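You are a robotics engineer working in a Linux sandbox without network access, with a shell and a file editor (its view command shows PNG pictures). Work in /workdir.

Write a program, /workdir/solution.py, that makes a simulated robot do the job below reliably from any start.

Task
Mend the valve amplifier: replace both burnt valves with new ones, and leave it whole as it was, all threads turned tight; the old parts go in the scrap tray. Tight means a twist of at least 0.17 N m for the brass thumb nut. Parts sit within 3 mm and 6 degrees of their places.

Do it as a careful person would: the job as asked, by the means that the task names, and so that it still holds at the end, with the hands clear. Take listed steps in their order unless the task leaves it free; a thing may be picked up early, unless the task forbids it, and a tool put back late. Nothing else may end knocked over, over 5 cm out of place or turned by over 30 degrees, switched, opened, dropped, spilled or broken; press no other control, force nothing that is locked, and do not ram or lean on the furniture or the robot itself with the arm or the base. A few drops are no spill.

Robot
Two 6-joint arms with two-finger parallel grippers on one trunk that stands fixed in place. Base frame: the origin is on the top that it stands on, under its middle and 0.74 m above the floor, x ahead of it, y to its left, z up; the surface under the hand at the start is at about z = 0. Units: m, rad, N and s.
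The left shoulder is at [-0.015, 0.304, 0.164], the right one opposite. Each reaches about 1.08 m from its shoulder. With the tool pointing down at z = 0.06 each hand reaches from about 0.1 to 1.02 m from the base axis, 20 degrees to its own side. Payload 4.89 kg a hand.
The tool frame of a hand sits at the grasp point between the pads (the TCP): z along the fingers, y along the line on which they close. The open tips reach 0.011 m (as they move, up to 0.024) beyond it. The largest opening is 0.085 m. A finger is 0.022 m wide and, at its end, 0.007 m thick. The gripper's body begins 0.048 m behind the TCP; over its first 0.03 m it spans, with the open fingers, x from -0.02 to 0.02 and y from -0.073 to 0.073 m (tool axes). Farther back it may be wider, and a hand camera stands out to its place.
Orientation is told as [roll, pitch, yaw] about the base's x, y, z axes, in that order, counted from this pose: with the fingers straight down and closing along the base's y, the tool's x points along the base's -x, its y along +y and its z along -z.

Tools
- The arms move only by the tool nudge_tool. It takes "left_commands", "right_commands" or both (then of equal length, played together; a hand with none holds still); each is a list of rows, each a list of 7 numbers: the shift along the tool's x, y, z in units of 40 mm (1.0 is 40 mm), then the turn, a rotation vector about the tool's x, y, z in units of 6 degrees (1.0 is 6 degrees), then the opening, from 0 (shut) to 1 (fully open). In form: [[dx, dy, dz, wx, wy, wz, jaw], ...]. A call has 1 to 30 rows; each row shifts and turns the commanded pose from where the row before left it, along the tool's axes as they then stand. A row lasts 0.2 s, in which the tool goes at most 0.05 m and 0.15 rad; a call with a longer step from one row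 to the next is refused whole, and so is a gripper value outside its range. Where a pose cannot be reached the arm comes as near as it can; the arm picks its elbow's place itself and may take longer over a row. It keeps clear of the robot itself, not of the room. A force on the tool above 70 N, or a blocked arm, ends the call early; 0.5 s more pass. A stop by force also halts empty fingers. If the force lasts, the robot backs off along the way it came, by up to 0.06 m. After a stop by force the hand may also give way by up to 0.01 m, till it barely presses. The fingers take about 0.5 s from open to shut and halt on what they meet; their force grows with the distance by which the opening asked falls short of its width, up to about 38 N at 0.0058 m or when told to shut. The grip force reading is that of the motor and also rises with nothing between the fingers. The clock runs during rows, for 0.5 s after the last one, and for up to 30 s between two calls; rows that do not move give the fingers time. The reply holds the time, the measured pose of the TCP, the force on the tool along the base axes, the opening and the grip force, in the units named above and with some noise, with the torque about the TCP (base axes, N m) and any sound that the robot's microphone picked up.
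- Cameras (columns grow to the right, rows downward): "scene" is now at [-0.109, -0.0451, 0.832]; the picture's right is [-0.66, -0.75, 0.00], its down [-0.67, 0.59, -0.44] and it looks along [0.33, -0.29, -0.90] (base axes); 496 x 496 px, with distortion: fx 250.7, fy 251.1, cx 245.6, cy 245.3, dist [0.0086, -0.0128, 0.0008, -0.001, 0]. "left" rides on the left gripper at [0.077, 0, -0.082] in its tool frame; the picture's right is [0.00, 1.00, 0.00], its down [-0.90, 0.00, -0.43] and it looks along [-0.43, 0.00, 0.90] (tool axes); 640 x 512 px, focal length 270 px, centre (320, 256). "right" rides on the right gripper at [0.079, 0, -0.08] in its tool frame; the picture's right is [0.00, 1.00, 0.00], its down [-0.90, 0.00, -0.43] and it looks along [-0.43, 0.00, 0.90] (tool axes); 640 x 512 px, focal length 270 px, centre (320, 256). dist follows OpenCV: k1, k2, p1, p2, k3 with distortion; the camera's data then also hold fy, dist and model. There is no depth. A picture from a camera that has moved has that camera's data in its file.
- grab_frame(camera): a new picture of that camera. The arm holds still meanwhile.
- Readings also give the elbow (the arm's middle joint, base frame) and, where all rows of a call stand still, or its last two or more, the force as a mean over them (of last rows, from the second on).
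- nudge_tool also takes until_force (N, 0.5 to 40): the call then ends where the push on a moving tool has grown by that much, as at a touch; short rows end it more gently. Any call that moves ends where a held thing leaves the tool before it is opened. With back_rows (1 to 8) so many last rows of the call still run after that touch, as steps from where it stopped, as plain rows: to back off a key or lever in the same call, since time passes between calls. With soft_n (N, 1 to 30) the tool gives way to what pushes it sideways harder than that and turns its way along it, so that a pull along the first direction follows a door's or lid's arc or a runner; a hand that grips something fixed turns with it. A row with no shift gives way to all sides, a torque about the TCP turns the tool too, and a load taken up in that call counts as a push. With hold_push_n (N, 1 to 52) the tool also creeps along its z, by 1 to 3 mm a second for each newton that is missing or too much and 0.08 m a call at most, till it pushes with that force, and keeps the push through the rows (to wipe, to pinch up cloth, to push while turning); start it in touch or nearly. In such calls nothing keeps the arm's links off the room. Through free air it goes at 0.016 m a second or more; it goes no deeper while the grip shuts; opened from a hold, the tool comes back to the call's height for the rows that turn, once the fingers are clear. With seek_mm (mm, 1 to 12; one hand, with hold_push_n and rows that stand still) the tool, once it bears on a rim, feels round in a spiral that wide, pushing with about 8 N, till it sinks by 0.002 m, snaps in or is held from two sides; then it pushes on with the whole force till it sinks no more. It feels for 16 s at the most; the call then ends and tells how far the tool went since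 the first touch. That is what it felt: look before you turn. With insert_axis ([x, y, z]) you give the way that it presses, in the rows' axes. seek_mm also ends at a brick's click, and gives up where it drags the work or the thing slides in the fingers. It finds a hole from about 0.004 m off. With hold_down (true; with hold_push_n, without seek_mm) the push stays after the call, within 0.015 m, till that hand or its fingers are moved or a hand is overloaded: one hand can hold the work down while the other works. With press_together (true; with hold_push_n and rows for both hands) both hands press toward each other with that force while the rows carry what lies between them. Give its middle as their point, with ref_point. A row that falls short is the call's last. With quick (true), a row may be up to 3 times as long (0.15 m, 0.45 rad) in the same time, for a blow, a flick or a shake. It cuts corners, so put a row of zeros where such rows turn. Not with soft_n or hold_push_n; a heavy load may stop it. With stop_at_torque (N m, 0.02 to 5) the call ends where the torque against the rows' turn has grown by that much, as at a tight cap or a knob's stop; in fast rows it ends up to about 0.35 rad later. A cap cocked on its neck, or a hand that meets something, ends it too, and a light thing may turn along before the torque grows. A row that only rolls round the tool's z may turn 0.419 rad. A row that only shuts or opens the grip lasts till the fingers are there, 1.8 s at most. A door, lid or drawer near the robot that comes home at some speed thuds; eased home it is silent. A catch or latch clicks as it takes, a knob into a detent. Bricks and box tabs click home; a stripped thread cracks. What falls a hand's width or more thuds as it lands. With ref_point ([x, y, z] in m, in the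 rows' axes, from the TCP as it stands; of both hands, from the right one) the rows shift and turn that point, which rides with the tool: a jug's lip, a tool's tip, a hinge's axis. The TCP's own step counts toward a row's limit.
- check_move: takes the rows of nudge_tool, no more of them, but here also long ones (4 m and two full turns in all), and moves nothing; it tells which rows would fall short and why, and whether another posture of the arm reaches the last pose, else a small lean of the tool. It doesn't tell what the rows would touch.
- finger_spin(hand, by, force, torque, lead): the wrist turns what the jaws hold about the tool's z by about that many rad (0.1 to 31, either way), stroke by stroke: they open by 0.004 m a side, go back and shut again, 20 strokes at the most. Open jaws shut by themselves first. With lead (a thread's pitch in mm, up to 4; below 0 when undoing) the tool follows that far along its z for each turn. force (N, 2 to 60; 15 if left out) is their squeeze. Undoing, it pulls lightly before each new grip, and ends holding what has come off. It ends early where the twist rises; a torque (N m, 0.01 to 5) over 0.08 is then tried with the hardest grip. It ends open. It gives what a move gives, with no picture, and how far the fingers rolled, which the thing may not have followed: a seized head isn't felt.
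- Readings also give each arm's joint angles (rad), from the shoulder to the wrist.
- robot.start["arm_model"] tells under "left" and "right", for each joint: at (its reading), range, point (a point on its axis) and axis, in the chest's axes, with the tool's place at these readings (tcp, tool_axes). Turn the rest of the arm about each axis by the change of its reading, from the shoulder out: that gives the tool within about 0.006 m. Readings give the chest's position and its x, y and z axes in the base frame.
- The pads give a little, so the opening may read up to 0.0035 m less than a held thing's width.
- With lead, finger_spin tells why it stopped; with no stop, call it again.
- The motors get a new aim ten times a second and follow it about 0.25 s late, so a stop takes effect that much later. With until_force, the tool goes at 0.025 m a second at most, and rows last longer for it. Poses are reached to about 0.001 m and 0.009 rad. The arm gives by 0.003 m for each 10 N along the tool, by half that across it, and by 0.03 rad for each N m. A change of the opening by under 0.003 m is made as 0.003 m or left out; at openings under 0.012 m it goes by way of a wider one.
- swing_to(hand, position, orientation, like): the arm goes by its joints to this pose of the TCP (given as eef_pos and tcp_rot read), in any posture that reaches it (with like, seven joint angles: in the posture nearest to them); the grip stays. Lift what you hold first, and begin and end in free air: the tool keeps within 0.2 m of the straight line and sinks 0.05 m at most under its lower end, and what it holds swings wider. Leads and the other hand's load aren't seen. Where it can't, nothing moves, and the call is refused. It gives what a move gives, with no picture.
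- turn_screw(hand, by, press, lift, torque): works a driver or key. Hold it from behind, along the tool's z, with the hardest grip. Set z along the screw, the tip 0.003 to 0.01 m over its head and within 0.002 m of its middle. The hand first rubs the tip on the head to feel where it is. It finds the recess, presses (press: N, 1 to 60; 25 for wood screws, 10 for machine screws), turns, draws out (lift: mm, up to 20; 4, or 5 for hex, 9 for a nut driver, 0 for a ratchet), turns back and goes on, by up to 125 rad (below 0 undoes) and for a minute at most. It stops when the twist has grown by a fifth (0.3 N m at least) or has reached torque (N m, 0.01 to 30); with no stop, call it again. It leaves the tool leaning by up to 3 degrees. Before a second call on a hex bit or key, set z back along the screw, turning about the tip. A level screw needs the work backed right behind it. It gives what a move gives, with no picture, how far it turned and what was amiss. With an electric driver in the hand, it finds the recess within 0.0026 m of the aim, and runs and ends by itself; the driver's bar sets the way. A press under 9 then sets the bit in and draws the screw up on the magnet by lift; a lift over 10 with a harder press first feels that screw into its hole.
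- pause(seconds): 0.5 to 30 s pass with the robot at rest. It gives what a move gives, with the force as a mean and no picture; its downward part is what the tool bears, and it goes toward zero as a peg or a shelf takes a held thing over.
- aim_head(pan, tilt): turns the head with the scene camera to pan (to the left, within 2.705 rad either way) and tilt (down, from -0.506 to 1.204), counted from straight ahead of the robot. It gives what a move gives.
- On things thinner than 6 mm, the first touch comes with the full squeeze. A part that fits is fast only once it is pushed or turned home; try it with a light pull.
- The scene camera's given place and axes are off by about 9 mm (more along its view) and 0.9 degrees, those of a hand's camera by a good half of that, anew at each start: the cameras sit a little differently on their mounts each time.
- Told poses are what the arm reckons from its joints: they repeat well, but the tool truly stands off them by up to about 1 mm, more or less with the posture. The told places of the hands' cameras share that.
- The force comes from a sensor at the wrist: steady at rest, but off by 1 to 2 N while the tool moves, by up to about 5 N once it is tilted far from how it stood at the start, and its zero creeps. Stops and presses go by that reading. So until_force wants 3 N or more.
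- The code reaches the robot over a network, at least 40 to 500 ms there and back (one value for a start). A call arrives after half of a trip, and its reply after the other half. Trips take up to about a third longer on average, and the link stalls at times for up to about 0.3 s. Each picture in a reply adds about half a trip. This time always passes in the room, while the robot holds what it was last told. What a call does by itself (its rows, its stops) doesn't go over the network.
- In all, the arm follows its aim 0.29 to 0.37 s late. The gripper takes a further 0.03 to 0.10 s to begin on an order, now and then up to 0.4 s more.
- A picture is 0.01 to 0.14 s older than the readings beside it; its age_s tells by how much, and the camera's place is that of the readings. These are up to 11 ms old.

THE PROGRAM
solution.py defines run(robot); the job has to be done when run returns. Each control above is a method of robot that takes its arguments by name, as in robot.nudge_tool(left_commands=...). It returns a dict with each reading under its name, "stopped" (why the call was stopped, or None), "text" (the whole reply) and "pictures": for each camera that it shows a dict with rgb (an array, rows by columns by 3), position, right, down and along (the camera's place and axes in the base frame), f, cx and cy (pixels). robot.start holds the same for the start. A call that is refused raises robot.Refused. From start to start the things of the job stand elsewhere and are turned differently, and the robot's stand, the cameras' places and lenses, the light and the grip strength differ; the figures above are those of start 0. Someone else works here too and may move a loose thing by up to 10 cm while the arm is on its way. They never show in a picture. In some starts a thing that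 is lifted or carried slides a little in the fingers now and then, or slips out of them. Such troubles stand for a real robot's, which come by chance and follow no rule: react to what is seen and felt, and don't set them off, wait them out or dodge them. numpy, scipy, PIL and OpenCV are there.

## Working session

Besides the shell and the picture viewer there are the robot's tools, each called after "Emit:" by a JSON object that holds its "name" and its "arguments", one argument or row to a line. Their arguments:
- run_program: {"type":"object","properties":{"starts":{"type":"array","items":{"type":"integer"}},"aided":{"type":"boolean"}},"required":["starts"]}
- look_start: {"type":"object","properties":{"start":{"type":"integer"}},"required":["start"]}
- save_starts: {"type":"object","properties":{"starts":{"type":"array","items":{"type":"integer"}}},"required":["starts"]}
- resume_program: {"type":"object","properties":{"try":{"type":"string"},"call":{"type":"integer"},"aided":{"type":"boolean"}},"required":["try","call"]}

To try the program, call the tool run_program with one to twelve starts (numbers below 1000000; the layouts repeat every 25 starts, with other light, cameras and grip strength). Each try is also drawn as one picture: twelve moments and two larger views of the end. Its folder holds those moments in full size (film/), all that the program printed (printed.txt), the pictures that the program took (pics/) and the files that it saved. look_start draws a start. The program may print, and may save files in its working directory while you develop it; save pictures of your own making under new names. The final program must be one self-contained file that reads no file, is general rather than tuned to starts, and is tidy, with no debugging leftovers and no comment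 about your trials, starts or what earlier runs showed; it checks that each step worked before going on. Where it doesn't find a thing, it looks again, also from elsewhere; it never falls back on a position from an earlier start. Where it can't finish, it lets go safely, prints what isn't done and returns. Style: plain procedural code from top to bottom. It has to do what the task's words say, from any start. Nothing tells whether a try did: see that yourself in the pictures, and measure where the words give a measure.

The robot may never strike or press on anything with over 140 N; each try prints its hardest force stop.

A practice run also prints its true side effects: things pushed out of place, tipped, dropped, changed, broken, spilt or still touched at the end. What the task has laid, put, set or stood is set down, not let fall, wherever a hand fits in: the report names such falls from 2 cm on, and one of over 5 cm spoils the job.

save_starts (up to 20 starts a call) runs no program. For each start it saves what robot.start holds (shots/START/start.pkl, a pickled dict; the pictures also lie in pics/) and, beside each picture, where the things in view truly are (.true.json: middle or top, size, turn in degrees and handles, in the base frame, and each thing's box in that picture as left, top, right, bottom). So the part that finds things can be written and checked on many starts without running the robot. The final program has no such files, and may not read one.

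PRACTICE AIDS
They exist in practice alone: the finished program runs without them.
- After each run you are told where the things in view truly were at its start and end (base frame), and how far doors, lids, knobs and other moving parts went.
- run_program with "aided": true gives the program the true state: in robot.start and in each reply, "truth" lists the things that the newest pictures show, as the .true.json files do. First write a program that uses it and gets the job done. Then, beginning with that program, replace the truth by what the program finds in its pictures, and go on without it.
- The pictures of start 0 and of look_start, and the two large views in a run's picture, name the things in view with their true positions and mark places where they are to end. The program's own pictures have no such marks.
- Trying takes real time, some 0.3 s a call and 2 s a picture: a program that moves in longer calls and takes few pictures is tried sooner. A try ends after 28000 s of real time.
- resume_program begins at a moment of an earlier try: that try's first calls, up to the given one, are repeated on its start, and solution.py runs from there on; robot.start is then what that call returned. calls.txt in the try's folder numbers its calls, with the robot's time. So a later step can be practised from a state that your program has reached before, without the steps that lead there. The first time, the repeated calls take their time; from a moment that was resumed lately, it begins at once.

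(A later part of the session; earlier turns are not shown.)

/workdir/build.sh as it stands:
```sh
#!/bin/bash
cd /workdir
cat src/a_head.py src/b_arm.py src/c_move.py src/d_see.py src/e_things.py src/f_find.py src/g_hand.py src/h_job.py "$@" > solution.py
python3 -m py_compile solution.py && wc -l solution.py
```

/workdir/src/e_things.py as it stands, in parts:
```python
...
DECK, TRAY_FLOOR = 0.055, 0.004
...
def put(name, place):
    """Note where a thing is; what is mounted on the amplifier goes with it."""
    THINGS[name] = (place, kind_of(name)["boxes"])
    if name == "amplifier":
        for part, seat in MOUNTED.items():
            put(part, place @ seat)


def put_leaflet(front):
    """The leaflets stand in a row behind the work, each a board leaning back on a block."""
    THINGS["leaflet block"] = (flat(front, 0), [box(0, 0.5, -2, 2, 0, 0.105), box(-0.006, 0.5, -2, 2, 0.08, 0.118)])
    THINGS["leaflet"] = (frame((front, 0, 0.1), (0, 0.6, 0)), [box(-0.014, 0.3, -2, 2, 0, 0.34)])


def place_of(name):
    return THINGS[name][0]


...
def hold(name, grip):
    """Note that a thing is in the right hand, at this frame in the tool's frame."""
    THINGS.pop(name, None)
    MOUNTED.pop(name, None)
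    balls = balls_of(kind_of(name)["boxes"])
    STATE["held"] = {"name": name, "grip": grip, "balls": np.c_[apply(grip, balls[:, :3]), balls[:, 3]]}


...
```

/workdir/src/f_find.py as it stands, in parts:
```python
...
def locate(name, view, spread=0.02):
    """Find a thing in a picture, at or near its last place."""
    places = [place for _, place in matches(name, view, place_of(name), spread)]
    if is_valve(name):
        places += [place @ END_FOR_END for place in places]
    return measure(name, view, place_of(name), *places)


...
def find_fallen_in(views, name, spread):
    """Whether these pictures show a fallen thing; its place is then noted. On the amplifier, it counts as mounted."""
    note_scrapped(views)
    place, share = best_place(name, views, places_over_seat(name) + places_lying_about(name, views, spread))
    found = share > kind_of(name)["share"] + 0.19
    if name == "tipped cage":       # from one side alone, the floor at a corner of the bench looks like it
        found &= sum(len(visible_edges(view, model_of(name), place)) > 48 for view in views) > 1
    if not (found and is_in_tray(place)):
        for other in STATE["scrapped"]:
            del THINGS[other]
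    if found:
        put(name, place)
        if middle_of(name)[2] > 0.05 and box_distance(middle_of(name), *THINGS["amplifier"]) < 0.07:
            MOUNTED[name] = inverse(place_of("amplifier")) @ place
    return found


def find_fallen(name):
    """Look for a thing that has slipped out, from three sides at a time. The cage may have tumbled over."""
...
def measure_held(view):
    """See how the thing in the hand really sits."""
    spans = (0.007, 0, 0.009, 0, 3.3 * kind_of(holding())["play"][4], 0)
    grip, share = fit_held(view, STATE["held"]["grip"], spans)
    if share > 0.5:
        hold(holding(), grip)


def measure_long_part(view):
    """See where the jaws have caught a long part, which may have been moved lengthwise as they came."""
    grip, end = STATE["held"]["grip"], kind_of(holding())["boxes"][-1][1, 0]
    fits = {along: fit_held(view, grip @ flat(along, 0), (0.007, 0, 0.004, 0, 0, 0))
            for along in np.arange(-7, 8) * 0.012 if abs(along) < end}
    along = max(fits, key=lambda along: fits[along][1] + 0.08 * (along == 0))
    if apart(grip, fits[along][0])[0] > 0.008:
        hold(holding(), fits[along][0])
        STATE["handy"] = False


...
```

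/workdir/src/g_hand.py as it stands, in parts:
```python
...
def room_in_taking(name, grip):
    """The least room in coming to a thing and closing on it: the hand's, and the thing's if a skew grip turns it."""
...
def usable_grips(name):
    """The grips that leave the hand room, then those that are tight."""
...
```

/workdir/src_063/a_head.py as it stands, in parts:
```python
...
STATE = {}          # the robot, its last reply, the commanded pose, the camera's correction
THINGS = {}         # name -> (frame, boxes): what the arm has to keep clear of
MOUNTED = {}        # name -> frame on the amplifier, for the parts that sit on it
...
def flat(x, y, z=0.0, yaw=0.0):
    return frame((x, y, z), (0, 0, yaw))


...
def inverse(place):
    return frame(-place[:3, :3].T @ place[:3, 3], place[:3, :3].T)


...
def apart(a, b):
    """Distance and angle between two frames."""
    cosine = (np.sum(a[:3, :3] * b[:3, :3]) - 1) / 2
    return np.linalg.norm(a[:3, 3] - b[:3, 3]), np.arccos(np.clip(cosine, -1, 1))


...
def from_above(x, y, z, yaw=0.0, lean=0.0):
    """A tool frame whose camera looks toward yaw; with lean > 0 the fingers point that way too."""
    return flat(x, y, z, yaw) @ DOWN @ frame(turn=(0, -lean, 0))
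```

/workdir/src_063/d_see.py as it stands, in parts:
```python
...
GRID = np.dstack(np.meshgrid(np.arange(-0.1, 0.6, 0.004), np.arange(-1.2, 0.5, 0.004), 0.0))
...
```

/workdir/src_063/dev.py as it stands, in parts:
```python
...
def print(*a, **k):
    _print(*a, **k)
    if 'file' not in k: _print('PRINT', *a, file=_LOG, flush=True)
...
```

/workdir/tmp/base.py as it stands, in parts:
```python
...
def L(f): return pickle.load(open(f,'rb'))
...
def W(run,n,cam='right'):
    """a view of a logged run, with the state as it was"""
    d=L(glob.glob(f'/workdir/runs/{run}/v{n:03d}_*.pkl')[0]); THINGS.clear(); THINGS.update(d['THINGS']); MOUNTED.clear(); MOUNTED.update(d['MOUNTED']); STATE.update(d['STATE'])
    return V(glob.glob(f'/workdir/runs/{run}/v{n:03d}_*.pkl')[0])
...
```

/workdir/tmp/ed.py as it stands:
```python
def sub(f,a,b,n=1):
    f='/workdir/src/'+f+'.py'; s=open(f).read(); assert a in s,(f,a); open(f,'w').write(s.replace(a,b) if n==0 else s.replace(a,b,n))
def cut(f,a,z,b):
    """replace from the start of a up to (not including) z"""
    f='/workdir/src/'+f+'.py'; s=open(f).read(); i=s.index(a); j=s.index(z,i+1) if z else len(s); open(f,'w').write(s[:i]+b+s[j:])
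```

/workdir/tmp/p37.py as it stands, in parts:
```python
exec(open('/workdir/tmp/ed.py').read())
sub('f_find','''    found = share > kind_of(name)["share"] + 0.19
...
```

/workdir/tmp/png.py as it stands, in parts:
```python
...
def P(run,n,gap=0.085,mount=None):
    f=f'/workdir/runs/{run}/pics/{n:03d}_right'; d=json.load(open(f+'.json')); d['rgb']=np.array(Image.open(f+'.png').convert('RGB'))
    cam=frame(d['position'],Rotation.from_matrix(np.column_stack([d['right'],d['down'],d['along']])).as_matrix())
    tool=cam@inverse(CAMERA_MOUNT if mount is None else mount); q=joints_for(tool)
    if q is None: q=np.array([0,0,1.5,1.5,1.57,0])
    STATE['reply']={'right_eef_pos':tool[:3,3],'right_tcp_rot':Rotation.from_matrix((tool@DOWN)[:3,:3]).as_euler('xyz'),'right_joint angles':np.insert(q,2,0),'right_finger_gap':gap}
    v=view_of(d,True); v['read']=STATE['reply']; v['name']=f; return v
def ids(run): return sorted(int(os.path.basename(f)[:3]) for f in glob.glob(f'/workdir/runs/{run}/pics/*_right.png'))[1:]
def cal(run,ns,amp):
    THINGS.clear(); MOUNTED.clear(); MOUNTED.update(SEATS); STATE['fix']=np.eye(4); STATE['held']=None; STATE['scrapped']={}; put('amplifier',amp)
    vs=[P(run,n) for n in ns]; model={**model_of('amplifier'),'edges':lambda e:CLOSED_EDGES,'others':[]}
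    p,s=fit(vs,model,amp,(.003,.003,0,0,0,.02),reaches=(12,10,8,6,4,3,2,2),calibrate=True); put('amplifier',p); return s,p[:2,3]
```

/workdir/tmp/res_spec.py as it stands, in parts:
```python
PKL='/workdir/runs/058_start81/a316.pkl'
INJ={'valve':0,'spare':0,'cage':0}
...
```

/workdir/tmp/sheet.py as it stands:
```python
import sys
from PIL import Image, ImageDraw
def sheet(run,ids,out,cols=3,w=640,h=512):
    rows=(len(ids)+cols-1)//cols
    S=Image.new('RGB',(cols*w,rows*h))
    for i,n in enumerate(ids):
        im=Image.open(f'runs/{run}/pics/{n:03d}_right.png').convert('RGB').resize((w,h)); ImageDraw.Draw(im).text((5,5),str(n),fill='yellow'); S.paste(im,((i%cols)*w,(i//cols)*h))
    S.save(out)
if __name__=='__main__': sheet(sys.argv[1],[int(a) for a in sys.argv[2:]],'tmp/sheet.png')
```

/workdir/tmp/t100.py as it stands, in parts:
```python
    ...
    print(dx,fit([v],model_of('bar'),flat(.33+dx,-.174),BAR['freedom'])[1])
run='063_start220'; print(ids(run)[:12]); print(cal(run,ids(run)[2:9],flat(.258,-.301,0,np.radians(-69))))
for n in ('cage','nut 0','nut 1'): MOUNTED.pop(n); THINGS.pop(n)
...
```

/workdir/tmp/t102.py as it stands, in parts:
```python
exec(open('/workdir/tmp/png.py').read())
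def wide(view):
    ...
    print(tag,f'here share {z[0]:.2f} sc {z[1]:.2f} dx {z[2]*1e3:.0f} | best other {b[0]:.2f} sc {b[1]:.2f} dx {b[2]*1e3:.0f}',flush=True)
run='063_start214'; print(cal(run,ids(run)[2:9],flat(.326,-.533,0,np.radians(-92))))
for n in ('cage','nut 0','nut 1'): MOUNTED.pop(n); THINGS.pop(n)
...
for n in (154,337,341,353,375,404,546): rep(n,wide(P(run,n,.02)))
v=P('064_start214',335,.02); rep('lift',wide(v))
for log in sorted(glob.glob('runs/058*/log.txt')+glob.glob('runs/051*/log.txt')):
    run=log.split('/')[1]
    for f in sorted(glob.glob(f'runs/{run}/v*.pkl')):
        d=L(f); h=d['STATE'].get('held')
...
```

```bash
cd /workdir && cat > tmp/p38.py <<'E'
exec(open('/workdir/tmp/ed.py').read())
sub('f_find','''    if apart(grip, fits[along][0])[0] > 0.008:
''','''    if along:
''')
E
python tmp/p38.py && ./build.sh && cat > tmp/t103.py <<'E'
exec(open('/workdir/tmp/png.py').read())
run='063_start214'; print(cal(run,ids(run)[2:9],flat(.326,-.533,0,np.radians(-92))))
for n in ('cage','nut 0','nut 1'): MOUNTED.pop(n); THINGS.pop(n)
for r,n in ((run,154),('064_start214',335)):
    hold('bar',inverse(from_above(0,0,.026))); STATE['handy']=True; t=time.time(); measure_long_part(P(r,n,.02)); print(n,STATE['handy'],STATE['held']['grip'][:3,3],time.time()-t)
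    measure_held(P(r,n,.02)); print(STATE['held']['grip'][:3,3])
STATE['held']=None
for x in (.33,.28,.37,.40):
    put('bar',flat(x,-.174)); print(x,locate('bar',P(run,328,.036),.08),place_of('bar')[:3,3])
run='063_start220'; print(cal(run,ids(run)[2:9],flat(.258,-.301,0,np.radians(-69))))
for n in ('cage','nut 0','nut 1'): MOUNTED.pop(n); THINGS.pop(n)
put('amplifier',flat(.295,-.297,0,np.radians(-69))); put('tray',flat(.328,-.023,0,np.radians(-100))); put_leaflet(.485)
vs=[P(run,n,0) for n in (207,211,215)]
put('tipped cage',flat(.295,-.297,DECK)); print('tipped?',find_fallen_in(vs,'tipped cage',.33)); del THINGS['tipped cage']
put('cage',flat(.295,-.297,DECK))
views_around_thing=lambda name:((v,.13) for v in vs)
find_fallen('cage'); print(list(THINGS),MOUNTED['cage'][:3,3])
STATE.update(clutter=np.ones(GRID.shape[:2],np.float32),blocked=[])
print([(g['handy'],round(room_in_taking('cage',g),4)) for g in islice(usable_grips('cage'),4)])
# cage at hover, wide locate
for run in ('058_start76','058_start81','058_start83','058_start94','058_start95'):
    for f in sorted(glob.glob(f'runs/{run}/v*.pkl')):
        d=L(f)
        if d['where'].startswith('refit/fetch/take/close_in'):
            v=W(run,int(os.path.basename(f)[1:4])); name='cage' if 'bar' in MOUNTED else 'bar'; p=place_of(name); out=[]
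            for dx in (0,.03,-.05,.07):
                put(name,p@flat(dx,0)); t=time.time(); ok=locate(name,v,.08); out.append((ok,round(apart(p,place_of(name))[0]*1e3,1),round(apart(p,place_of(name))[1],2)))
            print(run,name,out,round(time.time()-t,2))
E
python tmp/t103.py
```

```text
2282 solution.py
(np.float64(0.9015151515151515), array([ 0.3263, -0.5333]))
154 True [0.    0.    0.026] 0.29954028129577637
[0.0005 0.0002 0.0294]
335 False [-0.0529  0.0001  0.0268] 0.29045891761779785
[-0.0519  0.0001  0.0288]
0.33 True [ 0.3296 -0.1736  0.    ]
0.28 True [ 0.3296 -0.1736  0.    ]
0.37 True [ 0.3296 -0.1736  0.    ]
0.4 True [ 0.3296 -0.1736  0.    ]
(np.float64(0.949402670414617), array([ 0.2579, -0.3012]))
tipped? False
['amplifier', 'bar', 'valve 0', 'valve 1', 'valve 2', 'tray', 'leaflet block', 'leaflet', 'cage'] [-0.0002 -0.0033  0.0695]
[(np.True_, np.float64(0.0246)), (np.True_, np.float64(0.0246)), (False, np.float64(0.025)), (False, np.float64(0.025))]
058_start76 bar [(np.True_, np.float64(0.3), np.float64(0.0)), (np.True_, np.float64(0.3), np.float64(0.0)), (np.True_, np.float64(0.3), np.float64(0.0)), (np.True_, np.float64(0.3), np.float64(0.0))] 0.42
058_start76 cage [(np.True_, np.float64(0.7), np.float64(0.0)), (np.True_, np.float64(6.7), np.float64(0.0)), (np.True_, np.float64(48.6), np.float64(0.0)), (np.True_, np.float64(3.3), np.float64(0.0))] 0.44
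058_start81 bar [(np.True_, np.float64(0.7), np.float64(0.01)), (np.True_, np.float64(0.7), np.float64(0.01)), (np.True_, np.float64(0.7), np.float64(0.01)), (np.True_, np.float64(0.7), np.float64(0.01))] 0.5
058_start81 cage [(np.True_, np.float64(1.5), np.float64(0.01)), (np.True_, np.float64(1.5), np.float64(0.01)), (np.True_, np.float64(1.5), np.float64(0.01)), (np.True_, np.float64(1.5), np.float64(0.01))] 0.45
058_start83 bar [(np.True_, np.float64(1.5), np.float64(0.0)), (np.True_, np.float64(1.5), np.float64(0.0)), (np.True_, np.float64(1.5), np.float64(0.0)), (np.True_, np.float64(1.5), np.float64(0.0))] 0.52
058_start83 cage [(np.True_, np.float64(0.4), np.float64(0.0)), (np.True_, np.float64(0.4), np.float64(0.0)), (np.True_, np.float64(0.4), np.float64(0.0)), (np.True_, np.float64(0.4), np.float64(0.0))] 0.45
058_start94 bar [(np.True_, np.float64(2.3), np.float64(0.01)), (np.True_, np.float64(2.3), np.float64(0.01)), (np.True_, np.float64(2.3), np.float64(0.01)), (np.True_, np.float64(2.3), np.float64(0.01))] 0.39
058_start94 cage [(np.True_, np.float64(1.4), np.float64(0.0)), (np.True_, np.float64(1.4), np.float64(0.0)), (np.True_, np.float64(1.4), np.float64(0.0)), (np.True_, np.float64(1.4), np.float64(0.0))] 0.41
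058_start95 bar [(np.True_, np.float64(1.4), np.float64(0.0)), (np.True_, np.float64(1.4), np.float64(0.0)), (np.True_, np.float64(1.4), np.float64(0.0)), (np.True_, np.float64(1.4), np.float64(0.0))] 0.43
058_start95 cage [(np.True_, np.float64(1.0), np.float64(0.0)), (np.True_, np.float64(1.0), np.float64(0.0)), (np.True_, np.float64(1.0), np.float64(0.0)), (np.True_, np.float64(1.0), np.float64(0.0))] 0.4
```

```bash
cd /workdir && ./build.sh && awk 'length>120' solution.py | wc -l && cp solution.py final_065.py && rm -rf src_065 && cp -r src src_065
```

```text
2282 solution.py
0
```

Emit:
{"name": "run_program", "arguments": {
  "starts": [214,220,224,225,226,227,228,229,230,231,232,233]
}}

```text
start 214: the program crashed; ended at 1178 s after 374 calls; force stops 0; side effects: none; picture: runs/065_start214/film.png
truly, at the start (base frame, m): valve amplifier middle [0.354, -0.534, 0.086], turned -92.0 degrees; valve cage middle [0.326, -0.533, 0.117], turned -92.0 degrees; valve middle [0.151, -0.759, 0.015], turned -75.0 degrees; valve middle [0.328, -0.795, 0.015], turned -66.0 degrees; brass thumb nut middle [0.329, -0.456, 0.165], turned -92.0 degrees; brass thumb nut middle [0.323, -0.611, 0.165], turned -92.0 degrees; burnt valve middle [0.328, -0.49, 0.099], turned -92.0 degrees; burnt valve middle [0.325, -0.577, 0.099], turned -92.0 degrees; scrap tray top [0.298, -0.283, 0.004], turned -90.0 degrees; blue mini plug middle [0.321, -0.925, 0.006], turned 90.0 degrees; white mini plug middle [0.321, -0.885, 0.006], turned 90.0 degrees; blue mini plug middle [0.321, -0.965, 0.006], turned 90.0 degrees; white mini plug middle [0.321, -0.845, 0.006], turned 90.0 degrees; green mini plug middle [0.321, -1.005, 0.006], turned 90.0 degrees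; reel platter middle [0.361, -0.085, 0.006], turned -90.0 degrees; tape machine knob middle [0.421, -0.115, 0.009], turned -90.0 degrees
truly, at the end (base frame, m): valve amplifier middle [0.354, -0.534, 0.086], turned -92.0 degrees; valve retainer bar middle [0.333, -0.17, 0.01], turned -3.0 degrees; valve cage middle [0.12, -0.082, 0.062], turned -90.0 degrees; valve middle [0.327, -0.489, 0.099], turned 88.0 degrees; valve middle [0.326, -0.533, 0.099], turned -92.0 degrees; valve middle [0.324, -0.577, 0.099], turned 88.0 degrees; brass thumb nut middle [0.411, -0.363, 0.007], turned -102.0 degrees; brass thumb nut middle [0.42, -0.304, 0.007], turned -16.0 degrees; burnt valve middle [0.26, -0.28, 0.019], turned 4.0 degrees; burnt valve middle [0.313, -0.292, 0.019], turned -14.0 degrees; scrap tray top [0.298, -0.283, 0.004], turned -90.0 degrees; tape machine knob middle [0.421, -0.115, 0.009], turned -90.0 degrees; tape machine knob middle [0.301, -0.085, 0.009], turned -90.0 degrees; scrap tray middle [0.298, -0.283, 0.016], turned -90.0 degrees; reel platter middle [0.361, -0.085, 0.006], turned -90.0 degrees; roller cap middle [0.246, -0.07, 0.006], turned -90.0 degrees
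refit: the bar has slipped out of the fingers
Traceback (most recent call last):
  File "solution.py", line 2277, in run
    to_do[0]()
    ~~~~~~~~^^
  File "solution.py", line 2242, in close_amplifier
    attempt(refit, "bar", 0.06, 0.029)
    ~~~~~~~^^^^^^^^^^^^^^^^^^^^^^^^^^^
  File "solution.py", line 2192, in attempt
    return step(*what)
  File "solution.py", line 1989, in refit
    fetch(name, clear if name in MOUNTED else 0.05)
    ~~~~~^^^^^^^^^^^^^^^^^^^^^^^^^^^^^^^^^^^^^^^^^^
  File "solution.py", line 1858, in fetch
    take(name, height)
    ~~~~^^^^^^^^^^^^^^
  File "solution.py", line 1560, in take
    make_room([name])
    ~~~~~~~~~^^^^^^^^
  File "solution.py", line 1831, in make_room
    needs = [ways_to(name, place) for name in names]
             ~~~~~~~^^^^^^^^^^^^^
  File "solution.py", line 1815, in ways_to
    return [swept_by(place_of(name) @ grip["tool"], grip["gap"]) for grip in grips]
                                                                             ^^^^^
  File "solution.py", line 1484, in <genexpr>
    return (option for i, option in enumerate(islice(options, 130)) if i < 4 or i & (i - 1) == 0 or i % 24 == 12)
                                    ~~~~~~~~~^^^^^^^^^^^^^^^^^^^^^^
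  File "solution.py", line 1473, in usable_grips
    for grip in grips_for(name):
                ~~~~~~~~~^^^^^^
  File "solution.py", line 1442, in grips_for
    return (lying_grips() if is_valve(name) and upright < 0.9 else []) + (standing_grips(name) if upright > 0.5 else [])
                                                                          ~~~~~~~~~~~~~~^^^^^^
  File "solution.py", line 1417, in standing_grips
    tools = {turn + half: place_of(name) @ standing_grip(name, turn + half)["tool"]
                                           ~~~~~~~~~~~~~^^^^^^^^^^^^^^^^^^^
  File "solution.py", line 1395, in standing_grip
    handy = room_at(place_of("amplifier") @ SEATS[name] @ tool, 0.045, [name, *MOUNTED]) > -0.001
                    ~~~~~~~~^^^^^^^^^^^^^
  File "solution.py", line 980, in place_of
    return THINGS[name][0]
           ~~~~~~^^^^^^
KeyError: 'amplifier'

start 220: the program ran to its end; ended at 882 s after 263 calls; force stops 0; side effects: none; picture: runs/065_start220/film.png
truly, at the start (base frame, m): valve amplifier middle [0.285, -0.292, 0.086], turned -69.0 degrees; valve cage middle [0.258, -0.301, 0.117], turned -69.0 degrees; valve middle [0.309, -0.598, 0.015], turned -113.0 degrees; valve middle [0.258, -0.301, 0.099], turned -69.0 degrees; valve middle [0.17, -0.484, 0.015], turned -109.0 degrees; brass thumb nut middle [0.231, -0.228, 0.165], turned -69.0 degrees; brass thumb nut middle [0.286, -0.374, 0.165], turned -69.0 degrees; burnt valve middle [0.243, -0.26, 0.099], turned -69.0 degrees; burnt valve middle [0.274, -0.343, 0.099], turned -69.0 degrees; scrap tray top [0.328, -0.023, 0.004], turned -100.0 degrees; amplifier leaflet middle [0.585, -0.275, 0.233], turned -90.0 degrees; green mini plug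 middle [0.321, -0.845, 0.006], turned 90.0 degrees; desktop synthesizer middle [0.426, -1.05, 0.032], turned -90.0 degrees; tape machine knob middle [0.421, 0.085, 0.009], turned -90.0 degrees; scrap tray middle [0.328, -0.023, 0.016], turned -100.0 degrees
truly, at the end (base frame, m): valve amplifier middle [0.313, -0.274, 0.086], turned -68.0 degrees; valve retainer bar middle [0.181, 0.066, 0.006], turned -75.0 degrees; valve cage middle [0.119, -0.075, 0.062], turned -90.0 degrees; valve middle [0.287, -0.284, 0.099], turned -68.0 degrees; valve middle [0.318, -0.016, 0.019], turned -165.0 degrees; brass thumb nut middle [0.25, -0.125, 0.007], turned -131.0 degrees; burnt valve middle [0.27, -0.02, 0.019], turned -11.0 degrees; burnt valve middle [0.369, -0.046, 0.019], turned 176.0 degrees; scrap tray top [0.326, -0.028, 0.004], turned -104.0 degrees; scrap tray middle [0.326, -0.028, 0.016], turned -104.0 degrees; tape machine knob middle [0.421, 0.085, 0.009], turned -90.0 degrees; reel platter middle [0.361, 0.115, 0.006], turned -90.0 degrees; tape machine knob middle [0.301, 0.115, 0.009], turned -90.0 degrees; roller cap middle [0.246, 0.13, 0.006], turned -90.0 degrees; reel nut middle [0.361, 0.185, 0.007], turned -90.0 degrees; pinch roller middle [0.301, 0.185, 0.009], turned -90.0 degrees
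plug_in: the bench is not bare where the spare 0 was to go
plug_in: the bench is not bare where the spare 0 was to go
plug_in: there is no room to set the spare 0 down
plug_in: there is no room to set the spare 0 down
plug_in: there is no room to set the spare 0 down
plug_in: there is no room to set the spare 0 down
plug_in: there is no room to set the spare 0 down
Stopped: plug_in failed again and again. Not done: swap valves, close amplifier, slide amplifier back, draw hand back

start 224: the program ran to its end; ended at 1598 s after 501 calls; force stops 0; side effects: none; picture: runs/065_start224/film.png
truly, at the start (base frame, m): valve amplifier middle [0.246, -0.278, 0.086], turned -70.0 degrees; valve cage middle [0.22, -0.288, 0.117], turned -70.0 degrees; valve middle [0.424, -0.513, 0.015], turned 66.0 degrees; valve middle [0.147, -0.557, 0.015], turned -17.0 degrees; brass thumb nut middle [0.193, -0.215, 0.165], turned -70.0 degrees; brass thumb nut middle [0.247, -0.361, 0.165], turned -70.0 degrees; scrap tray top [0.253, -0.036, 0.004], turned -107.0 degrees; amplifier leaflet middle [0.585, -0.275, 0.233], turned -90.0 degrees; tape machine knob middle [0.421, 0.085, 0.009], turned -90.0 degrees; reel platter middle [0.361, 0.115, 0.006], turned -90.0 degrees; empty gold reel middle [0.468, 0.198, 0.013], turned -90.0 degrees; tape machine knob middle [0.301, 0.115, 0.009], turned -90.0 degrees; reel nut middle [0.361, 0.185, 0.007], turned -90.0 degrees; valve holder middle [0.22, -0.487, 0.011], turned -97.0 degrees; scrap tray middle [0.253, -0.036, 0.016], turned -107.0 degrees
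truly, at the end (base frame, m): valve amplifier middle [0.246, -0.281, 0.086], turned -71.0 degrees; valve cage middle [0.22, -0.291, 0.117], turned -71.0 degrees; brass thumb nut middle [0.194, -0.217, 0.165], turned 86.0 degrees; brass thumb nut middle [0.245, -0.364, 0.165], turned -95.0 degrees; burnt valve middle [0.205, -0.023, 0.019], turned -3.0 degrees; burnt valve middle [0.279, -0.054, 0.019], turned -30.0 degrees; scrap tray top [0.253, -0.037, 0.004], turned -107.0 degrees; amplifier leaflet middle [0.585, -0.275, 0.233], turned -90.0 degrees; scrap tray middle [0.253, -0.037, 0.016], turned -107.0 degrees
The amplifier is mended.

start 225: the program ran to its end; ended at 1600 s after 514 calls; force stops 0; side effects: none; picture: runs/065_start225/film.png
truly, at the start (base frame, m): valve amplifier middle [0.262, -0.31, 0.086], turned -73.0 degrees; valve cage middle [0.235, -0.319, 0.117], turned -73.0 degrees; valve middle [0.228, -0.527, 0.015], turned -108.0 degrees; valve middle [0.287, -0.648, 0.015], turned 41.0 degrees; brass thumb nut middle [0.212, -0.244, 0.165], turned -73.0 degrees; brass thumb nut middle [0.258, -0.393, 0.165], turned -73.0 degrees; burnt valve middle [0.248, -0.361, 0.099], turned -73.0 degrees; scrap tray top [0.182, -0.069, 0.004], turned -84.0 degrees; amplifier leaflet middle [0.535, -0.325, 0.233], turned -90.0 degrees; tape machine knob middle [0.371, 0.035, 0.009], turned -90.0 degrees; reel platter middle [0.311, 0.065, 0.006], turned -90.0 degrees
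truly, at the end (base frame, m): valve amplifier middle [0.26, -0.311, 0.086], turned -73.0 degrees; valve cage middle [0.233, -0.319, 0.117], turned -73.0 degrees; brass thumb nut middle [0.211, -0.245, 0.165], turned -156.0 degrees; brass thumb nut middle [0.255, -0.394, 0.165], turned 14.0 degrees; burnt valve middle [0.222, -0.071, 0.019], turned -5.0 degrees; burnt valve middle [0.147, -0.081, 0.019], turned -44.0 degrees; scrap tray top [0.182, -0.07, 0.004], turned -84.0 degrees; amplifier leaflet middle [0.535, -0.325, 0.233], turned -90.0 degrees; scrap tray middle [0.182, -0.07, 0.016], turned -84.0 degrees
The amplifier is mended.

start 226: the program ran to its end; ended at 1515 s after 459 calls; force stops 0; side effects: none; picture: runs/065_start226/film.png
truly, at the start (base frame, m): valve amplifier middle [0.223, -0.65, 0.086], turned -85.0 degrees; valve cage middle [0.195, -0.652, 0.117], turned -85.0 degrees; valve middle [0.303, -0.885, 0.015], turned 90.0 degrees; valve middle [0.406, -0.836, 0.015], turned -50.0 degrees; brass thumb nut middle [0.189, -0.574, 0.165], turned -85.0 degrees; brass thumb nut middle [0.201, -0.73, 0.165], turned -85.0 degrees; scrap tray top [0.225, -0.337, 0.004], turned -58.0 degrees; tape machine leaflet middle [0.648, 0.16, 0.218], turned -90.0 degrees; valve holder middle [0.296, -0.83, 0.011], turned -90.0 degrees; empty gold reel middle [0.468, -0.102, 0.013], turned -90.0 degrees
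truly, at the end (base frame, m): valve amplifier middle [0.223, -0.649, 0.086], turned -85.0 degrees; valve cage middle [0.194, -0.652, 0.117], turned -85.0 degrees; valve middle [0.191, -0.608, 0.099], turned 95.0 degrees; brass thumb nut middle [0.188, -0.574, 0.165], turned 154.0 degrees; brass thumb nut middle [0.201, -0.729, 0.165], turned -142.0 degrees; burnt valve middle [0.249, -0.311, 0.019], turned 50.0 degrees; burnt valve middle [0.199, -0.36, 0.019], turned -170.0 degrees; scrap tray top [0.224, -0.336, 0.004], turned -58.0 degrees; scrap tray middle [0.224, -0.336, 0.016], turned -58.0 degrees; tape machine knob middle [0.301, -0.185, 0.009], turned -90.0 degrees; reel platter middle [0.361, -0.185, 0.006], turned -90.0 degrees; roller cap middle [0.246, -0.17, 0.006], turned -90.0 degrees; tape machine knob middle [0.421, -0.215, 0.009], turned -90.0 degrees; pinch roller middle [0.301, -0.115, 0.009], turned -90.0 degrees; reel nut middle [0.361, -0.115, 0.007], turned -90.0 degrees; roller cap middle [0.246, -0.11, 0.006], turned -90.0 degrees
plug_in: the jaws did not close on the spare 1
The amplifier is mended.

start 227: the program ran to its end; ended at 1405 s after 415 calls; force stops 0; side effects: none; picture: runs/065_start227/film.png
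truly, at the start (base frame, m): valve amplifier middle [0.228, -0.656, 0.086], turned -52.0 degrees; valve cage middle [0.206, -0.673, 0.117], turned -52.0 degrees; valve middle [0.185, -0.892, 0.015], turned 159.0 degrees; valve middle [0.206, -0.673, 0.099], turned -52.0 degrees; valve middle [0.396, -0.874, 0.015], turned 90.0 degrees; brass thumb nut middle [0.158, -0.612, 0.165], turned -52.0 degrees; brass thumb nut middle [0.255, -0.734, 0.165], turned -52.0 degrees; burnt valve middle [0.179, -0.639, 0.099], turned -52.0 degrees; burnt valve middle [0.234, -0.708, 0.099], turned -52.0 degrees; scrap tray top [0.308, -0.366, 0.004], turned -97.0 degrees; tape machine leaflet middle [0.598, 0.11, 0.218], turned -90.0 degrees; empty gold reel middle [0.418, -0.152, 0.013], turned -90.0 degrees; tape machine middle [0.331, 0.11, 0.063], turned -90.0 degrees; guide roller middle [0.311, -0.1, 0.009], turned -90.0 degrees; valve holder middle [0.283, -0.893, 0.011], turned -89.0 degrees; amplifier leaflet middle [0.535, -0.625, 0.233], turned -90.0 degrees
truly, at the end (base frame, m): valve amplifier middle [0.228, -0.656, 0.086], turned -52.0 degrees; valve cage middle [0.206, -0.672, 0.117], turned -52.0 degrees; valve middle [0.179, -0.639, 0.099], turned 128.0 degrees; valve middle [0.206, -0.673, 0.099], turned -52.0 degrees; valve middle [0.233, -0.707, 0.099], turned -142.0 degrees; brass thumb nut middle [0.158, -0.612, 0.165], turned -14.0 degrees; brass thumb nut middle [0.255, -0.734, 0.165], turned -77.0 degrees; burnt valve middle [0.358, -0.375, 0.019], turned 7.0 degrees; burnt valve middle [0.299, -0.359, 0.019], turned 7.0 degrees; scrap tray top [0.308, -0.365, 0.004], turned -97.0 degrees; scrap tray middle [0.308, -0.365, 0.016], turned -97.0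 degrees; tape machine knob middle [0.371, -0.265, 0.009], turned -90.0 degrees; reel platter middle [0.311, -0.235, 0.006], turned -90.0 degrees; tape machine knob middle [0.251, -0.235, 0.009], turned -90.0 degrees; reel nut middle [0.311, -0.165, 0.007], turned -90.0 degrees; roller cap middle [0.196, -0.22, 0.006], turned -90.0 degrees
The amplifier is mended.

start 228: the program ran to its end; ended at 1491 s after 438 calls; force stops 0; side effects: none; picture: runs/065_start228/film.png
truly, at the start (base frame, m): valve amplifier middle [0.218, -0.141, 0.086], turned -86.0 degrees; valve cage middle [0.19, -0.142, 0.117], turned -86.0 degrees; valve middle [0.347, -0.324, 0.015], turned 63.0 degrees; valve middle [0.168, -0.303, 0.015], turned -143.0 degrees; brass thumb nut middle [0.185, -0.065, 0.165], turned -86.0 degrees; brass thumb nut middle [0.195, -0.22, 0.165], turned -86.0 degrees; scrap tray top [0.292, 0.073, 0.004], turned -78.0 degrees; amplifier leaflet middle [0.585, -0.175, 0.233], turned -90.0 degrees; valve holder middle [0.296, -0.43, 0.011], turned -90.0 degrees
truly, at the end (base frame, m): valve amplifier middle [0.217, -0.141, 0.086], turned -86.0 degrees; valve cage middle [0.188, -0.144, 0.117], turned -86.0 degrees; valve middle [0.186, -0.099, 0.099], turned -86.0 degrees; brass thumb nut middle [0.183, -0.065, 0.165], turned -112.0 degrees; brass thumb nut middle [0.194, -0.221, 0.165], turned 95.0 degrees; burnt valve middle [0.331, 0.092, 0.019], turned 27.0 degrees; burnt valve middle [0.27, 0.06, 0.019], turned -12.0 degrees; scrap tray top [0.292, 0.076, 0.004], turned -78.0 degrees; amplifier leaflet middle [0.585, -0.175, 0.233], turned -90.0 degrees
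The amplifier is mended.

start 229: the program ran to its end; ended at 1464 s after 436 calls; force stops 0; side effects: none; picture: runs/065_start229/film.png
truly, at the start (base frame, m): valve amplifier middle [0.235, -0.183, 0.086], turned -87.0 degrees; valve cage middle [0.208, -0.184, 0.117], turned -87.0 degrees; valve middle [0.42, -0.34, 0.015], turned -109.0 degrees; valve middle [0.418, -0.277, 0.015], turned -127.0 degrees; brass thumb nut middle [0.204, -0.106, 0.165], turned -87.0 degrees; brass thumb nut middle [0.211, -0.262, 0.165], turned -87.0 degrees; burnt valve middle [0.205, -0.14, 0.099], turned -87.0 degrees; scrap tray top [0.176, 0.046, 0.004], turned -95.0 degrees; amplifier leaflet middle [0.585, -0.175, 0.233], turned -90.0 degrees
truly, at the end (base frame, m): valve amplifier middle [0.234, -0.183, 0.086], turned -87.0 degrees; valve cage middle [0.207, -0.184, 0.117], turned -87.0 degrees; valve middle [0.209, -0.229, 0.099], turned -87.0 degrees; valve middle [0.204, -0.141, 0.099], turned -87.0 degrees; brass thumb nut middle [0.202, -0.107, 0.165], turned 47.0 degrees; brass thumb nut middle [0.211, -0.262, 0.165], turned -17.0 degrees; burnt valve middle [0.225, 0.039, 0.019], turned -18.0 degrees; burnt valve middle [0.167, 0.037, 0.019], turned -35.0 degrees; scrap tray top [0.176, 0.046, 0.004], turned -95.0 degrees; amplifier leaflet middle [0.585, -0.175, 0.233], turned -90.0 degrees
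The amplifier is mended.

start 230: the program ran to its end; ended at 1792 s after 529 calls; force stops 0; side effects: none; picture: runs/065_start230/film.png
truly, at the start (base frame, m): valve amplifier middle [0.256, -0.613, 0.086], turned -48.0 degrees; valve cage middle [0.236, -0.631, 0.117], turned -48.0 degrees; valve middle [0.405, -0.847, 0.015], turned 169.0 degrees; valve middle [0.236, -0.631, 0.099], turned -48.0 degrees; valve middle [0.278, -0.916, 0.015], turned -116.0 degrees; brass thumb nut middle [0.287, -0.69, 0.165], turned -48.0 degrees; burnt valve middle [0.206, -0.598, 0.099], turned -48.0 degrees; burnt valve middle [0.265, -0.664, 0.099], turned -48.0 degrees; scrap tray top [0.281, -0.325, 0.004], turned -83.0 degrees; amplifier leaflet middle [0.585, -0.575, 0.233], turned -90.0 degrees; tape machine leaflet middle [0.648, 0.16, 0.218], turned -90.0 degrees; scrap tray middle [0.281, -0.325, 0.016], turned -83.0 degrees
truly, at the end (base frame, m): valve amplifier middle [0.256, -0.613, 0.086], turned -49.0 degrees; valve cage middle [0.236, -0.632, 0.117], turned -49.0 degrees; valve middle [0.206, -0.598, 0.099], turned 131.0 degrees; valve middle [0.235, -0.631, 0.099], turned -49.0 degrees; valve middle [0.264, -0.664, 0.099], turned 131.0 degrees; brass thumb nut middle [0.184, -0.573, 0.165], turned -97.0 degrees; brass thumb nut middle [0.287, -0.69, 0.165], turned -43.0 degrees; burnt valve middle [0.255, -0.333, 0.019], turned -158.0 degrees; burnt valve middle [0.306, -0.318, 0.019], turned 5.0 degrees; scrap tray top [0.281, -0.325, 0.004], turned -83.0 degrees; scrap tray middle [0.281, -0.325, 0.016], turned -83.0 degrees; tape machine knob middle [0.301, -0.185, 0.009], turned -90.0 degrees; reel platter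 middle [0.361, -0.185, 0.006], turned -90.0 degrees; roller cap middle [0.246, -0.17, 0.006], turned -90.0 degrees; tape machine knob middle [0.421, -0.215, 0.009], turned -90.0 degrees; pinch roller middle [0.301, -0.115, 0.009], turned -90.0 degrees
set_aside: the cage has slipped out of the fingers
refit: the bar has slipped out of the fingers
refit: the jaws did not close on the bar
The amplifier is mended.

start 231: the program ran to its end; ended at 1647 s after 497 calls; force stops 0; side effects: none; picture: runs/065_start231/film.png
truly, at the start (base frame, m): valve amplifier middle [0.216, -0.193, 0.086], turned -97.0 degrees; valve cage middle [0.189, -0.19, 0.117], turned -97.0 degrees; valve middle [0.402, -0.283, 0.015], turned -178.0 degrees; valve middle [0.28, -0.393, 0.015], turned 59.0 degrees; brass thumb nut middle [0.198, -0.112, 0.165], turned -97.0 degrees; brass thumb nut middle [0.179, -0.267, 0.165], turned -97.0 degrees; scrap tray top [0.275, 0.039, 0.004], turned -76.0 degrees; amplifier leaflet middle [0.585, -0.225, 0.233], turned -90.0 degrees
truly, at the end (base frame, m): valve amplifier middle [0.216, -0.199, 0.086], turned -94.0 degrees; valve cage middle [0.188, -0.198, 0.117], turned -95.0 degrees; valve middle [0.192, -0.153, 0.099], turned -94.0 degrees; valve middle [0.185, -0.241, 0.099], turned -94.0 degrees; brass thumb nut middle [0.194, -0.119, 0.165], turned -170.0 degrees; brass thumb nut middle [0.182, -0.275, 0.165], turned -151.0 degrees; burnt valve middle [0.306, 0.041, 0.019], turned -149.0 degrees; burnt valve middle [0.255, 0.026, 0.019], turned -12.0 degrees; scrap tray top [0.275, 0.039, 0.004], turned -76.0 degrees; amplifier leaflet middle [0.585, -0.225, 0.233], turned -90.0 degrees
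The amplifier is mended.

start 232: the program ran to its end; ended at 2188 s after 542 calls; force stops 0; side effects: none; picture: runs/065_start232/film.png
truly, at the start (base frame, m): valve amplifier middle [0.232, -0.177, 0.086], turned -78.0 degrees; valve cage middle [0.205, -0.183, 0.117], turned -78.0 degrees; valve middle [0.362, -0.352, 0.015], turned 81.0 degrees; valve middle [0.188, -0.408, 0.015], turned 1.0 degrees; brass thumb nut middle [0.189, -0.107, 0.165], turned -78.0 degrees; brass thumb nut middle [0.221, -0.259, 0.165], turned -78.0 degrees; scrap tray top [0.238, 0.095, 0.004], turned -85.0 degrees; amplifier leaflet middle [0.585, -0.175, 0.233], turned -90.0 degrees; valve holder middle [0.276, -0.446, 0.011], turned -85.0 degrees
truly, at the end (base frame, m): valve amplifier middle [0.231, -0.178, 0.086], turned -78.0 degrees; valve cage middle [0.204, -0.184, 0.117], turned -78.0 degrees; valve middle [0.195, -0.141, 0.099], turned -78.0 degrees; brass thumb nut middle [0.187, -0.107, 0.165], turned -124.0 degrees; brass thumb nut middle [0.22, -0.26, 0.165], turned -28.0 degrees; burnt valve middle [0.279, 0.094, 0.019], turned -4.0 degrees; burnt valve middle [0.212, 0.08, 0.019], turned -35.0 degrees; scrap tray top [0.238, 0.095, 0.004], turned -85.0 degrees; amplifier leaflet middle [0.585, -0.175, 0.233], turned -90.0 degrees
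tighten_nut: the nut 1 has slipped out of the fingers
tighten_nut: a move through the air fell short (stopped in row 4 (right hand): the held thing left the tool; the commanded pose is now the measured one)
The amplifier is mended.

start 233: the program ran to its end; ended at 1164 s after 400 calls; force stops 0; side effects: none; picture: runs/065_start233/film.png
truly, at the start (base frame, m): valve amplifier middle [0.213, -0.218, 0.086], turned -65.0 degrees; valve cage middle [0.188, -0.229, 0.117], turned -65.0 degrees; valve middle [0.249, -0.484, 0.015], turned 83.0 degrees; valve middle [0.422, -0.176, 0.015], turned 83.0 degrees; brass thumb nut middle [0.155, -0.158, 0.165], turned -65.0 degrees; brass thumb nut middle [0.221, -0.3, 0.165], turned -65.0 degrees; scrap tray top [0.369, 0.06, 0.004], turned -77.0 degrees; amplifier leaflet middle [0.585, -0.175, 0.233], turned -90.0 degrees; scrap tray middle [0.369, 0.06, 0.016], turned -77.0 degrees
truly, at the end (base frame, m): valve amplifier middle [0.15, -0.159, 0.086], turned -64.0 degrees; valve retainer bar middle [0.231, 0.112, 0.006], turned 105.0 degrees; valve cage middle [0.119, 0.102, 0.062], turned -75.0 degrees; valve middle [0.249, -0.484, 0.015], turned 83.0 degrees; valve middle [0.125, -0.171, 0.099], turned -64.0 degrees; valve middle [0.105, -0.132, 0.099], turned -64.0 degrees; brass thumb nut middle [0.26, -0.097, 0.007], turned 75.0 degrees; brass thumb nut middle [0.231, -0.029, 0.007], turned -106.0 degrees; burnt valve middle [0.338, 0.051, 0.019], turned 32.0 degrees; burnt valve middle [0.392, 0.055, 0.019], turned 17.0 degrees; scrap tray top [0.369, 0.059, 0.004], turned -76.0 degrees; amplifier leaflet middle [0.585, -0.175, 0.233], turned -90.0 degrees; valve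 holder middle [0.26, -0.427, 0.011], turned -75.0 degrees; scrap tray middle [0.369, 0.059, 0.016], turned -76.0 degrees; white mini plug middle [0.321, -0.545, 0.006], turned 90.0 degrees
plug_in: the hand cannot get at the spare 1
plug_in: the hand cannot get at the spare 1
plug_in: the hand cannot get at the spare 1
plug_in: the hand cannot get at the spare 1
plug_in: the hand cannot get at the spare 1
plug_in: the hand cannot get at the spare 1
plug_in: the hand cannot get at the spare 1
Stopped: plug_in failed again and again. Not done: swap valves, close amplifier, slide amplifier back, draw hand back
```

```bash
cd /workdir && for s in 214 220 233; do echo == $s; paste <(grep grab runs/065_start$s/calls.txt) <(ls runs/065_start$s/pics | grep png | grep -v ^000) | tail -16 | awk '{printf "%s:%s(%s) ", $1,$5,$2}'; echo; done; python tmp/sheet.py 065_start214 $(ls runs/065_start214/pics | grep png | tail -9 | cut -c1-3); cp tmp/sheet.png tmp/s214.png;  python tmp/sheet.py 065_start220 $(ls runs/065_start220/pics | grep png | tail -9 | cut -c1-3); cp tmp/sheet.png tmp/s220.png
```

```text
== 214
279:314_right.png(912.3) 289:325_right.png(931.9) 301:337_right.png(953.2) 316:353_right.png(986.4) 326:363_right.png(1003.4) 330:367_right.png(1009.2) 334:371_right.png(1017.8) 339:377_right.png(1053.1) 344:382_right.png(1066.3) 348:386_right.png(1074.4) 352:391_right.png(1104.4) 356:395_right.png(1112.8) 361:400_right.png(1123.9) 366:406_right.png(1163.2) 370:410_right.png(1171.6) 374:414_right.png(1177.4) 
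== 220
157:190_right.png(640.7) 165:198_right.png(652.5) 172:205_right.png(663.1) 176:210_right.png(669.3) 184:218_right.png(682.5) 188:222_right.png(687.7) 197:232_right.png(705.2) 204:239_right.png(715.6) 208:243_right.png(723.0) 217:252_right.png(740.8) 224:260_right.png(754.1) 229:265_right.png(766.9) 240:277_right.png(801.5) 248:286_right.png(829.3) 257:296_right.png(874.3) 263:302_right.png(881.7) 
== 233
325:366_right.png(990.6) 329:370_right.png(995.5) 333:374_right.png(1002.9) 338:380_right.png(1013.0) 343:385_right.png(1025.3) 347:389_right.png(1032.4) 351:393_right.png(1037.6) 355:397_right.png(1045.1) 360:402_right.png(1055.2) 365:408_right.png(1067.5) 369:412_right.png(1074.8) 373:416_right.png(1080.1) 378:421_right.png(1105.7) 386:429_right.png(1119.3) 390:434_right.png(1127.5) 398:442_right.png(1141.0) 
```

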